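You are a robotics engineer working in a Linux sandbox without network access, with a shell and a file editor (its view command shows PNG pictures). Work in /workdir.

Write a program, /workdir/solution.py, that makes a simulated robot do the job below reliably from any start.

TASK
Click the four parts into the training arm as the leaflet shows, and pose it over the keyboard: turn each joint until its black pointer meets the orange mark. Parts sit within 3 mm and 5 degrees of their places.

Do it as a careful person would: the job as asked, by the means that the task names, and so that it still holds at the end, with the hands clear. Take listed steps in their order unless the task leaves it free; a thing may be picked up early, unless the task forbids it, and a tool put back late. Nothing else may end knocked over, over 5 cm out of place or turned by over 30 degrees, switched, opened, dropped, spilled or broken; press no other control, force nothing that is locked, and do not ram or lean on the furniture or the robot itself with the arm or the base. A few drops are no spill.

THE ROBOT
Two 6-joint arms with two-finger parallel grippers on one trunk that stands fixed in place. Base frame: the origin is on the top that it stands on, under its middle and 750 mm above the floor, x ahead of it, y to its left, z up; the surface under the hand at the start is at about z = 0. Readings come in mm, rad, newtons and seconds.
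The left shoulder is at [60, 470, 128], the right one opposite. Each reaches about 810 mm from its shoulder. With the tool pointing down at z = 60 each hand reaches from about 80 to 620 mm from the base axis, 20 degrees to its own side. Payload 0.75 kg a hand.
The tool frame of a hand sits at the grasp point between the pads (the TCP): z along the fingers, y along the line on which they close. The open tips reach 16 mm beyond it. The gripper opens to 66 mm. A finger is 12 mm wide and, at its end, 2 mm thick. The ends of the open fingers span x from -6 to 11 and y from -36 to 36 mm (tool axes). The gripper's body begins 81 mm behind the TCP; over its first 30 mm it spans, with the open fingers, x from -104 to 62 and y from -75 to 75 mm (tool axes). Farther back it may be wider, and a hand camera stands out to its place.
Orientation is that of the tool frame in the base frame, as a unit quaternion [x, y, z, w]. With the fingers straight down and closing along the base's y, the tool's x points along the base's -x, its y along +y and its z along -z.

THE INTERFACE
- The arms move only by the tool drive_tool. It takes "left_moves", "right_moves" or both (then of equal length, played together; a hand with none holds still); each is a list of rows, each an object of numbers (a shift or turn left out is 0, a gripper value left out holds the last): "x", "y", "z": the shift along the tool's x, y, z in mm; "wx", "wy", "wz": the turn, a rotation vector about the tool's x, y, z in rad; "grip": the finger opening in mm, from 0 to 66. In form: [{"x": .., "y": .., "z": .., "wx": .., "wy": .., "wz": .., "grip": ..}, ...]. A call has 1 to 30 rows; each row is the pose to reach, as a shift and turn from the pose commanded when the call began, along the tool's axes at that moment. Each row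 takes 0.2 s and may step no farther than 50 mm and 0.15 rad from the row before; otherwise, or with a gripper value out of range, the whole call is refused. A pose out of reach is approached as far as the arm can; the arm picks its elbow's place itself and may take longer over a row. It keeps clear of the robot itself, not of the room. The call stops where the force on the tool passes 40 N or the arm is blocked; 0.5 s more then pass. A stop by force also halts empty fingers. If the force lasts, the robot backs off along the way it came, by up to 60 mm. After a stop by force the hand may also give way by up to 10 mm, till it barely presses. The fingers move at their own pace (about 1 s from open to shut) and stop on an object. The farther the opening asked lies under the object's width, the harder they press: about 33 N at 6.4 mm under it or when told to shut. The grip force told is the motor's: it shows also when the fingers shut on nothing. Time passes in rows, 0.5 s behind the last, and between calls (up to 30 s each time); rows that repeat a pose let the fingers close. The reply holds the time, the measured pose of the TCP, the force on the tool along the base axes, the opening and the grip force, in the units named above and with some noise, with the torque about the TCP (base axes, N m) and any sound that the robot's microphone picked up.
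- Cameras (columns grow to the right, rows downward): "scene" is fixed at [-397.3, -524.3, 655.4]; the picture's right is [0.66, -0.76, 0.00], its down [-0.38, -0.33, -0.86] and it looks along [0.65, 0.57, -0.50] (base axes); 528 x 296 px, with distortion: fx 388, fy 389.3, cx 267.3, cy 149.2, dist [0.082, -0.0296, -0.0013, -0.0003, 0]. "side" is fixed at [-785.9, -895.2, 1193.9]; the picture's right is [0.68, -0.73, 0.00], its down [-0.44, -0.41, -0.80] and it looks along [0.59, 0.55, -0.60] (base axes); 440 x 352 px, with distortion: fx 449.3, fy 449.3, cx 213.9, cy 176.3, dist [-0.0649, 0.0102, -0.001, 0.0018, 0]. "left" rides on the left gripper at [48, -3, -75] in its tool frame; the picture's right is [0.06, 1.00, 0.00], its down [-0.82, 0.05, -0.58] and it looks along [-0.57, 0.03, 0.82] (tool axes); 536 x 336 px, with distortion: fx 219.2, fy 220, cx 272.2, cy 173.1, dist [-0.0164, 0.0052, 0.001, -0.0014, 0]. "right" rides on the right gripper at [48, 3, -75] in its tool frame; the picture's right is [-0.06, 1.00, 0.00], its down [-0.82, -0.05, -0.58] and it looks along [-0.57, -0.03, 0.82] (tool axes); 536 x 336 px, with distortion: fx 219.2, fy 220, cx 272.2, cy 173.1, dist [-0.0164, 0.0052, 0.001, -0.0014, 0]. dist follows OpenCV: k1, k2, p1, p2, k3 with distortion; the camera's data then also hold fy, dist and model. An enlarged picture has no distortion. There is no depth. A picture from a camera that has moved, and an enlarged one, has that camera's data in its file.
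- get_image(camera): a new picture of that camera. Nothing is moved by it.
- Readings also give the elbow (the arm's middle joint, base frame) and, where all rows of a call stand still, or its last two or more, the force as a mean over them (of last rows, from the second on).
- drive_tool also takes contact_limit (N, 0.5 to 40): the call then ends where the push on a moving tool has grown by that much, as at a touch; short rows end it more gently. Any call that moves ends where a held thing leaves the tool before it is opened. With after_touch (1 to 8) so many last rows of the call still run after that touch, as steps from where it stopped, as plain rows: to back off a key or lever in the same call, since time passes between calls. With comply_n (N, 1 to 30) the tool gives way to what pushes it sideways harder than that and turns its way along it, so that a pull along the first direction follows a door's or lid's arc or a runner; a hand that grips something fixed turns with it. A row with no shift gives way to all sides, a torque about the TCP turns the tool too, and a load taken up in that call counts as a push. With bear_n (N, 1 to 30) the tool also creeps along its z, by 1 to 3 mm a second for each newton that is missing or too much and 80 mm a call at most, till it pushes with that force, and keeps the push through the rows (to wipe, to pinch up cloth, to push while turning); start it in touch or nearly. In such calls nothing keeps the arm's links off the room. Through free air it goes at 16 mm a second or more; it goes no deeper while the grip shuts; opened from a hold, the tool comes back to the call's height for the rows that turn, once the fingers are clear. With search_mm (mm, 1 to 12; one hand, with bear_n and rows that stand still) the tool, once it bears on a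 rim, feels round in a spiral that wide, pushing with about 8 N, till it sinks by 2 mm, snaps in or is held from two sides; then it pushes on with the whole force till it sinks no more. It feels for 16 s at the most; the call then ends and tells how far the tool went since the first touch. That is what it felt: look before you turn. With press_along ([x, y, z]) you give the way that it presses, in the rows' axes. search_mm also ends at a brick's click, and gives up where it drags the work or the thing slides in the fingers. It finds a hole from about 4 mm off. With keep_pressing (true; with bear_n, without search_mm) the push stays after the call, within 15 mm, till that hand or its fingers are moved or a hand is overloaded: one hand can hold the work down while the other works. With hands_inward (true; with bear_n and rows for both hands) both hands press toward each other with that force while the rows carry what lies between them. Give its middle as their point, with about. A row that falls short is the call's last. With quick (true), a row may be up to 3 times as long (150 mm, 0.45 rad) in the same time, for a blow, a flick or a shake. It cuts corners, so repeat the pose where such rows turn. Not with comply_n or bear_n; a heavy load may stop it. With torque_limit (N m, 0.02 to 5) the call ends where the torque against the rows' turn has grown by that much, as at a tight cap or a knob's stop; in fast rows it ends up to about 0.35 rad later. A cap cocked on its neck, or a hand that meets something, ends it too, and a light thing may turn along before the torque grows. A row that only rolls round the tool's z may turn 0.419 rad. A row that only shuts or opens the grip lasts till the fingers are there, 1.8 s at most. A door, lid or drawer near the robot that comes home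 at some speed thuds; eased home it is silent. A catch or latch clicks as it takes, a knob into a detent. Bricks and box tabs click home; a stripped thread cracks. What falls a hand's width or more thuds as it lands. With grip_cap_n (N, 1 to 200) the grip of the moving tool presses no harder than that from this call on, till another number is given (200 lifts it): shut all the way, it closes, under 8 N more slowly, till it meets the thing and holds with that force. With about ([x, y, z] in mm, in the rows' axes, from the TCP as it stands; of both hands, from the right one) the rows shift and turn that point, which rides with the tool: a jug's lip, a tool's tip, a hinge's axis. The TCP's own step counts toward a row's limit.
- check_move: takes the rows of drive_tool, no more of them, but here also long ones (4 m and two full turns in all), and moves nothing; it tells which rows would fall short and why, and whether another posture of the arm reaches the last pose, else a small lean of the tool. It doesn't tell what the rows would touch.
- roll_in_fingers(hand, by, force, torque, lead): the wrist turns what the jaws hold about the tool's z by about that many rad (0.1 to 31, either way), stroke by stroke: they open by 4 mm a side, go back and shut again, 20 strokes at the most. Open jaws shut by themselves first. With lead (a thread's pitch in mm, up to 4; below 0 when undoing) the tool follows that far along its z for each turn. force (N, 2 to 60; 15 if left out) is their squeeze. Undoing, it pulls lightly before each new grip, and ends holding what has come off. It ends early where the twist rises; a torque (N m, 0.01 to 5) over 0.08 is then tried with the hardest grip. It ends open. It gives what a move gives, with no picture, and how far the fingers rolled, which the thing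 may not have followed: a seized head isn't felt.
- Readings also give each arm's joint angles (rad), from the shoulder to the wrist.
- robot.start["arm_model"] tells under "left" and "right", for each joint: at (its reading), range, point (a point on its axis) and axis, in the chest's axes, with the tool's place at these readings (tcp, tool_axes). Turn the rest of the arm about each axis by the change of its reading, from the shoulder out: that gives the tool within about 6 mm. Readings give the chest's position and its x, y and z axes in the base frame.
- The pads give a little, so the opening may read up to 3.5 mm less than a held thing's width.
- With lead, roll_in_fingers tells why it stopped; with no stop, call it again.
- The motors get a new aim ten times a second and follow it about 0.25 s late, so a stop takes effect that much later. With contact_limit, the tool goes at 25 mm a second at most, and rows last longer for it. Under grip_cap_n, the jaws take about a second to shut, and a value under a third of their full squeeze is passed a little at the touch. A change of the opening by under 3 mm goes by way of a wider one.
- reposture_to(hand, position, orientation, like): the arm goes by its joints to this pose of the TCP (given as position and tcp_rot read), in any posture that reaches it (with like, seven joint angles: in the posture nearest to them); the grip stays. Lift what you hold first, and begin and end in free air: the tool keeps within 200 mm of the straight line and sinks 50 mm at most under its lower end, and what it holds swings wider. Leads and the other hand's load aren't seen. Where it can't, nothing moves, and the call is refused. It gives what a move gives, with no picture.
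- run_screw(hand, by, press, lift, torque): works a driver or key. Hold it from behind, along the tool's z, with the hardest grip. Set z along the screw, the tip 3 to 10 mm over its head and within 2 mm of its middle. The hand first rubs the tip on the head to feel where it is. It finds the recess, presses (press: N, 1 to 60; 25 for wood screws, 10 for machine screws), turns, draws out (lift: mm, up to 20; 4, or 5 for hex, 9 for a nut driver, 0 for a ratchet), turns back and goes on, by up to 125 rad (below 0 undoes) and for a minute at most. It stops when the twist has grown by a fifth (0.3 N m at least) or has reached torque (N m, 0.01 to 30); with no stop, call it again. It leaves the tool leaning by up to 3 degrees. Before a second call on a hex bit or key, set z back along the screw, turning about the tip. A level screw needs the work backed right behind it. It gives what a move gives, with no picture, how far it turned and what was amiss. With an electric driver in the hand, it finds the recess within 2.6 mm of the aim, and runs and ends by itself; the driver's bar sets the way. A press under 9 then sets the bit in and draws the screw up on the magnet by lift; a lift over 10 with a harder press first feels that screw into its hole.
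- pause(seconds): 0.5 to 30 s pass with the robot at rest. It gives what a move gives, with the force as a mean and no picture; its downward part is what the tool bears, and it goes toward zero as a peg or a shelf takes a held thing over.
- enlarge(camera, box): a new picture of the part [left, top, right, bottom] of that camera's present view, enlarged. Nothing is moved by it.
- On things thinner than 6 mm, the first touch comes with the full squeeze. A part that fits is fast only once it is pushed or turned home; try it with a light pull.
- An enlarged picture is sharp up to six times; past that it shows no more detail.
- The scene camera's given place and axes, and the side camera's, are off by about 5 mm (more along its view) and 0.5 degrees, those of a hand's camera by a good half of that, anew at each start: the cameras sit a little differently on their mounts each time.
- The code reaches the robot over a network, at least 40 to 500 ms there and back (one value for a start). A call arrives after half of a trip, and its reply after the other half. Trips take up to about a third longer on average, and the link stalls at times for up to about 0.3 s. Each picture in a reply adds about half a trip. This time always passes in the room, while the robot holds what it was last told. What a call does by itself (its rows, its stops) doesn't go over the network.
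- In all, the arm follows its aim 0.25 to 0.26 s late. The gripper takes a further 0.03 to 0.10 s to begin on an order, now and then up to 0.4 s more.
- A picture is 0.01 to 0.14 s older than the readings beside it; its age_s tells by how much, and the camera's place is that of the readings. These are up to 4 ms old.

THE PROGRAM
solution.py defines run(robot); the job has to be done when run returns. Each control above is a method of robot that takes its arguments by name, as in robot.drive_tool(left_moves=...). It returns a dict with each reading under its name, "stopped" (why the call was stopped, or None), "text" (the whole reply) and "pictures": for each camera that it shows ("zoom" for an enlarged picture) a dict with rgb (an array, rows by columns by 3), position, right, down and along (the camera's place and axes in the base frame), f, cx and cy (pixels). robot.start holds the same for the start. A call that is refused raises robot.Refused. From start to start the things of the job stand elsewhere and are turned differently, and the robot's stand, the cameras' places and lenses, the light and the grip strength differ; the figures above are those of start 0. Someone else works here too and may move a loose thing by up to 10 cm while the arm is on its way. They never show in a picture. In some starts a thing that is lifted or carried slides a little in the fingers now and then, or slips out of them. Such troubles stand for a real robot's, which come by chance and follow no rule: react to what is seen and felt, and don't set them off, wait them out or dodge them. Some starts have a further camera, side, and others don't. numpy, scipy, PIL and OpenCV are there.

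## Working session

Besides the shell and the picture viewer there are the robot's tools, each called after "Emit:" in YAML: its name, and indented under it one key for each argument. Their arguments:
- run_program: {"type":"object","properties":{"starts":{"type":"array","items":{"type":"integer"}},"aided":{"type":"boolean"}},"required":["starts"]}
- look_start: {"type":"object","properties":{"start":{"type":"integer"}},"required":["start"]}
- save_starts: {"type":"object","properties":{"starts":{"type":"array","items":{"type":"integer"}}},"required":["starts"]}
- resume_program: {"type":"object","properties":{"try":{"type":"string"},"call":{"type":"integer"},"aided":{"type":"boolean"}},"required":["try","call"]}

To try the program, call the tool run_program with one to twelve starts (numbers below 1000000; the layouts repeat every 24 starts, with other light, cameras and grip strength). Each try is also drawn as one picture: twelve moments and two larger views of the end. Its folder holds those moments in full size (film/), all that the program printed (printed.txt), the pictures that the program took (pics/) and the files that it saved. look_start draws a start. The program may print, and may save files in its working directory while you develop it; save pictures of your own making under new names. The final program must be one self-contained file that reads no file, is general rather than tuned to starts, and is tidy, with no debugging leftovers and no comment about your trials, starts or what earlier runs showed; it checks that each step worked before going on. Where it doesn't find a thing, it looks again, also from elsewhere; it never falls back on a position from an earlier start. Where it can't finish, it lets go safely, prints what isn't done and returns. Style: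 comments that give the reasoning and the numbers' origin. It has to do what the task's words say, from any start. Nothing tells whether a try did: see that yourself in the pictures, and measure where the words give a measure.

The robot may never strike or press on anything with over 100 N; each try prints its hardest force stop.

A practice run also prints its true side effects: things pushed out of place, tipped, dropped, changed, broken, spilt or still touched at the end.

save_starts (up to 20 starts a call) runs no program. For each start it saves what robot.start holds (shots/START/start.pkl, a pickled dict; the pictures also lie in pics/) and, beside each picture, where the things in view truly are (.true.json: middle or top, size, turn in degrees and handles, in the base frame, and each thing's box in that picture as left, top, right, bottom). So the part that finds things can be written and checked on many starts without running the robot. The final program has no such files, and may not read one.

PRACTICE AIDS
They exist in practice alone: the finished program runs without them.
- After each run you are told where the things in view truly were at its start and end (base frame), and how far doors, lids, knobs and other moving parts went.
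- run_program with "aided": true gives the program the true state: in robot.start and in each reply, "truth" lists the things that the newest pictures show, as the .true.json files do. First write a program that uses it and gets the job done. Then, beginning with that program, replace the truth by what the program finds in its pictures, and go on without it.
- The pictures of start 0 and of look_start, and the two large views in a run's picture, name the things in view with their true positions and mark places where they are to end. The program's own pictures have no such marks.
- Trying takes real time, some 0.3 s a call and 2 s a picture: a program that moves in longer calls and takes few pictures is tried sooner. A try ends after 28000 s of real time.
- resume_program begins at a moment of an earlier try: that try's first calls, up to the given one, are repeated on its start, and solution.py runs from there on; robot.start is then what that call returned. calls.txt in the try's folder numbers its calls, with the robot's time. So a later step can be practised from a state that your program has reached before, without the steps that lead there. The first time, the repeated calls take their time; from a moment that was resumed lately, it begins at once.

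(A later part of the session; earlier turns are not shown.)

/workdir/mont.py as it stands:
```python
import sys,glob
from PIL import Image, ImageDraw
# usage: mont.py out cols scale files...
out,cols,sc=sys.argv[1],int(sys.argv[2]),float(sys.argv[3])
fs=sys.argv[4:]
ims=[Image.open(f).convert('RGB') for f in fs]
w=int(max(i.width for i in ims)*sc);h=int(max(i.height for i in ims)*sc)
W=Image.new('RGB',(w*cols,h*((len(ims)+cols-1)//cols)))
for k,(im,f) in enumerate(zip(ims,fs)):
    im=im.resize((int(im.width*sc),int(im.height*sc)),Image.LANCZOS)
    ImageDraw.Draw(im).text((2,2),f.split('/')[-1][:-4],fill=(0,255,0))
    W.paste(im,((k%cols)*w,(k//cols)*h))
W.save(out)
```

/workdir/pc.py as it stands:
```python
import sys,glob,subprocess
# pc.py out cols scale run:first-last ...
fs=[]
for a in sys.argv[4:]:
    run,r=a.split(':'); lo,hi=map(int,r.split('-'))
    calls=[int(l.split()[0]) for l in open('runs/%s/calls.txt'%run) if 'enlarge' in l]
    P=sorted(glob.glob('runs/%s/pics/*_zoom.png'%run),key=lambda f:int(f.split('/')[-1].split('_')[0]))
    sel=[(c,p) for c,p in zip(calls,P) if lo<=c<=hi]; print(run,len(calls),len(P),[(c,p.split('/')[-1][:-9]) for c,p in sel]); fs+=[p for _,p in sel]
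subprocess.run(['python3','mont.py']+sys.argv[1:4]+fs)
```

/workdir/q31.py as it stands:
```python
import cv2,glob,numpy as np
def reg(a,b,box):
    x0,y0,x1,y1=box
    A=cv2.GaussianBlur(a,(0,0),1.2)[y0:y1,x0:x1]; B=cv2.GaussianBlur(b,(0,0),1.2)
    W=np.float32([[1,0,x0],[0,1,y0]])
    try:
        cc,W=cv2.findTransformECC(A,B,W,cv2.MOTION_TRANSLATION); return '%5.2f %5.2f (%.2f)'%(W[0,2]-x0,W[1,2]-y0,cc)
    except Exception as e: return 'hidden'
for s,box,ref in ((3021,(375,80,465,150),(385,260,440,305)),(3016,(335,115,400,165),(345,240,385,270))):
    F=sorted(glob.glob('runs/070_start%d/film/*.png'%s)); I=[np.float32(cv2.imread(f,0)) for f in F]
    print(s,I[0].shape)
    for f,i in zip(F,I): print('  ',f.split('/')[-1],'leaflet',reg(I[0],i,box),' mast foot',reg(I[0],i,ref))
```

View /workdir/runs/072_start3035/film.png

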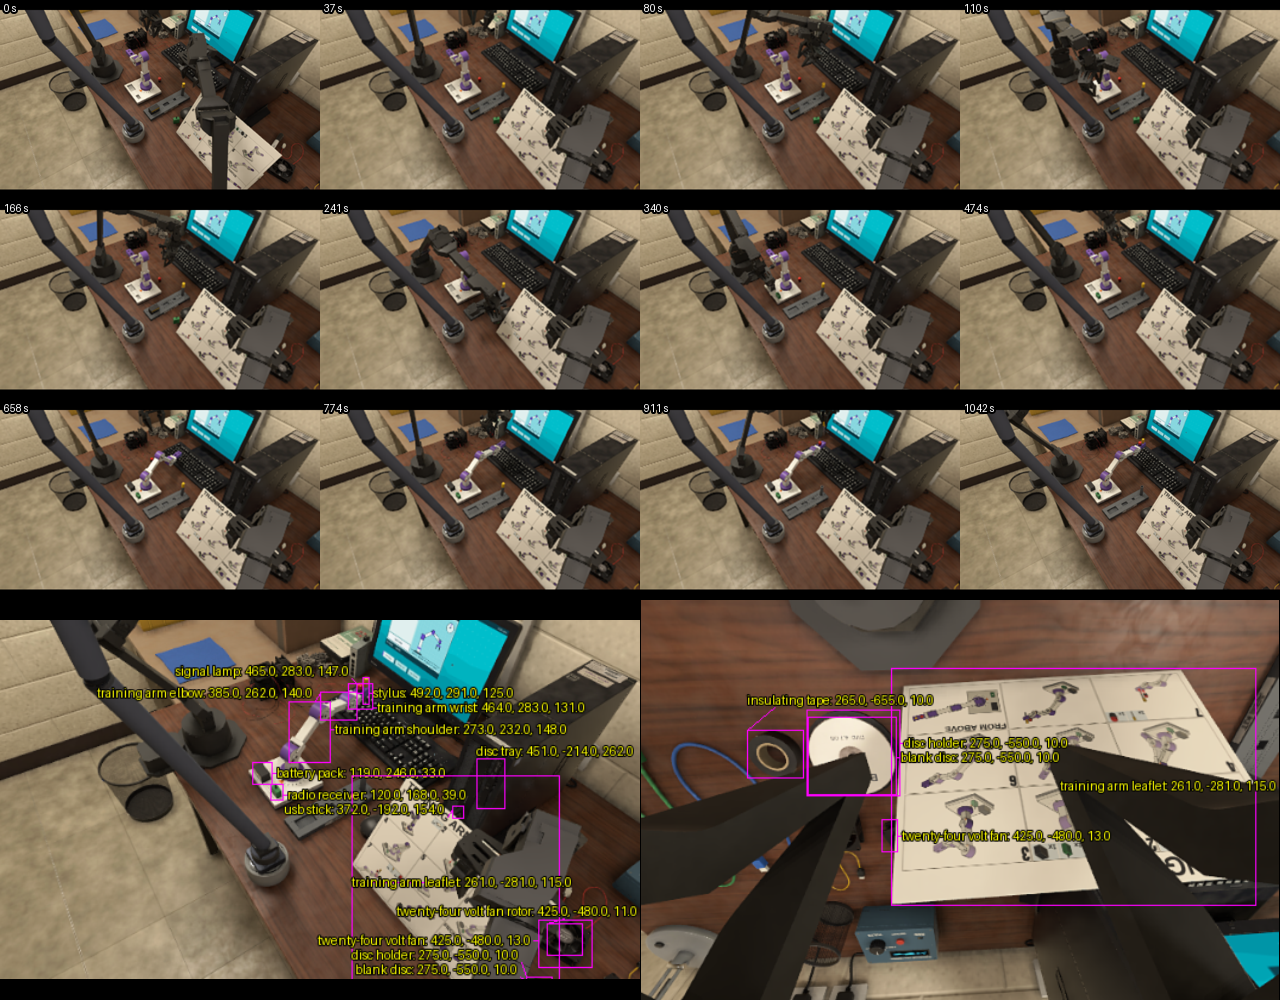

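View /workdir/v/b.png

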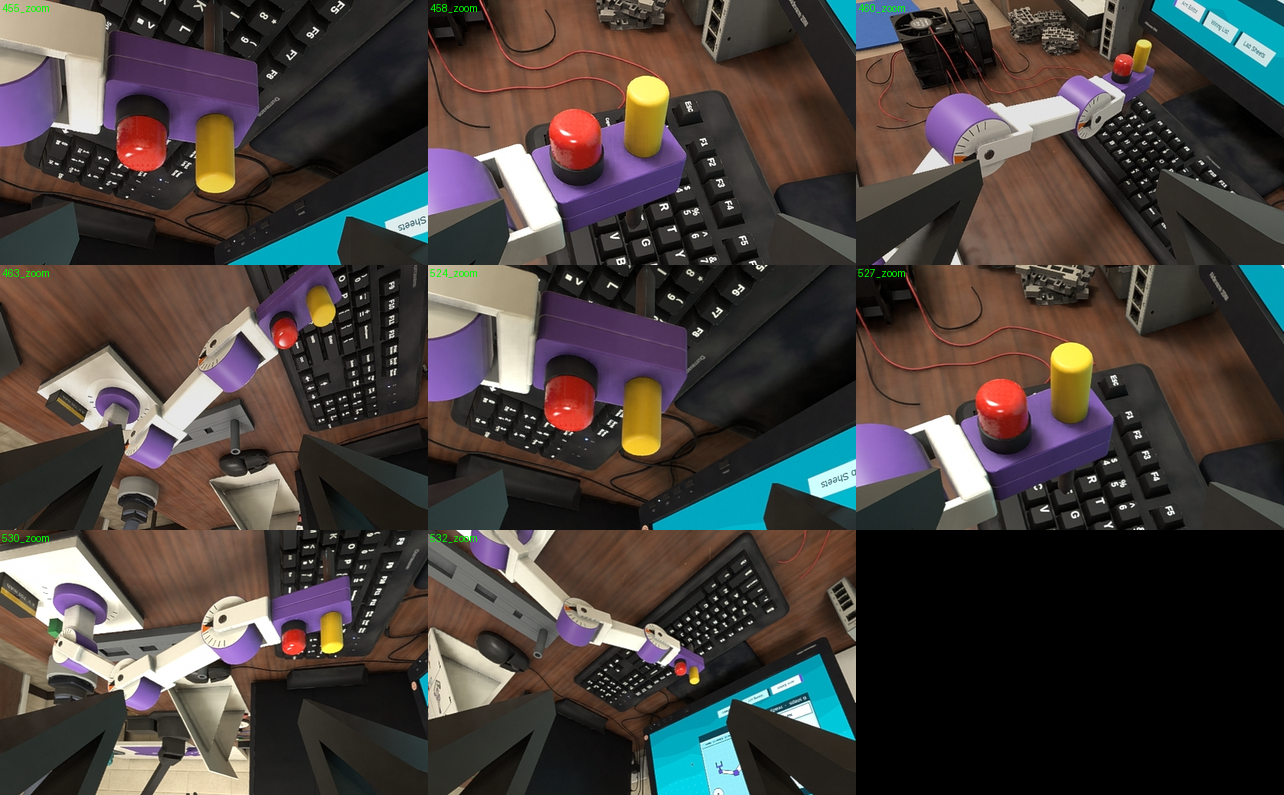

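```bash
cd /workdir && python3 pc.py v/a.png 4 .55 072_start3035:132-175; sed -n '136,152p' runs/072_start3035/calls.txt | tr '\n' ';'; echo; sed -i 's/^for s,box,ref in .*/for s,box,ref in ((3035,(365,215,410,265),(245,240,285,280)),):/; s/070_start/072_start/' q31.py; python3 q31.py; grep -c truth solution.py
```

```text
072_start3035 103 103 [(134, '167'), (137, '170'), (150, '185'), (153, '188'), (161, '197'), (164, '200'), (168, '205'), (170, '207'), (173, '211'), (175, '213')]
136 329.4 s drive_tool;137 329.8 s enlarge;138 332.0 s drive_tool;139 333.9 s drive_tool;140 335.5 s drive_tool;141 336.7 s drive_tool;142 337.9 s drive_tool;143 339.1 s drive_tool;144 340.4 s drive_tool;145 341.8 s drive_tool;146 343.0 s drive_tool;147 360.7 s drive_tool;148 362.0 s pause;149 364.4 s drive_tool;150 364.7 s enlarge;151 370.8 s drive_tool;152 373.9 s drive_tool;
3035 (400, 640)
   00_0s.png leaflet  0.03  0.05 (1.00)  mast foot -0.06 -0.01 (1.00)
   01_37s.png leaflet  1.02  1.03 (0.35)  mast foot -0.31 -0.20 (0.99)
   02_80s.png leaflet  0.98  1.07 (0.35)  mast foot -0.24 -0.22 (0.99)
   03_110s.png leaflet  1.07  0.93 (0.35)  mast foot -0.15 -0.21 (0.98)
   04_166s.png leaflet  0.99  1.03 (0.35)  mast foot -0.23 -0.23 (0.99)
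   05_241s.png leaflet hidden  mast foot -0.15 -0.13 (0.99)
   06_340s.png leaflet  0.99  1.01 (0.36)  mast foot -0.16 -0.12 (0.99)
   07_474s.png leaflet  0.99  1.03 (0.35)  mast foot -0.15 -0.12 (0.99)
   08_658s.png leaflet  1.01  0.97 (0.35)  mast foot -0.30 -0.20 (0.99)
   09_774s.png leaflet  0.99  1.03 (0.35)  mast foot -0.31 -0.21 (0.99)
   10_911s.png leaflet  1.00  1.03 (0.35)  mast foot -0.20 -0.23 (0.99)
   11_1042s.png leaflet  1.13  0.94 (0.36)  mast foot -0.10 -0.01 (1.00)
0
```

View /workdir/v/a.png

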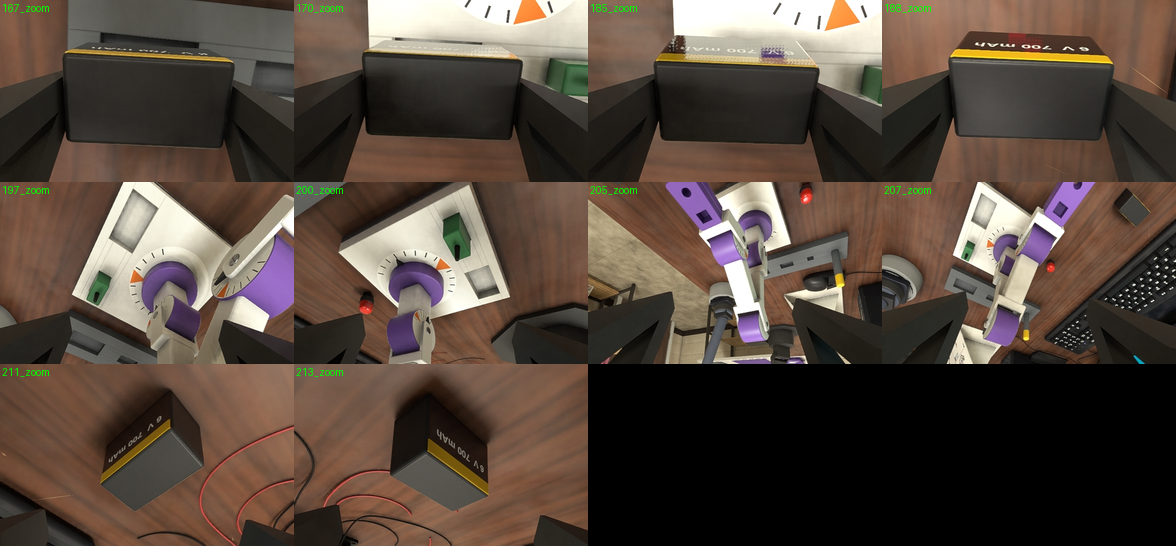

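```bash
cd /workdir && sed -i 's/^for s,box,ref in .*/for s,box,ref in ((3035,(346,248,385,295),(245,240,285,280)),):/' q31.py; python3 q31.py | sed -n '2,3p;13p'; cmp solution.py final_070.py && echo "solution.py = the file last run"
```

```text
   00_0s.png leaflet  0.01  0.01 (1.00)  mast foot -0.06 -0.01 (1.00)
   01_37s.png leaflet -0.07 -0.06 (1.00)  mast foot -0.31 -0.20 (0.99)
   11_1042s.png leaflet -0.06 -0.30 (0.99)  mast foot -0.10 -0.01 (1.00)
solution.py = the file last run
```

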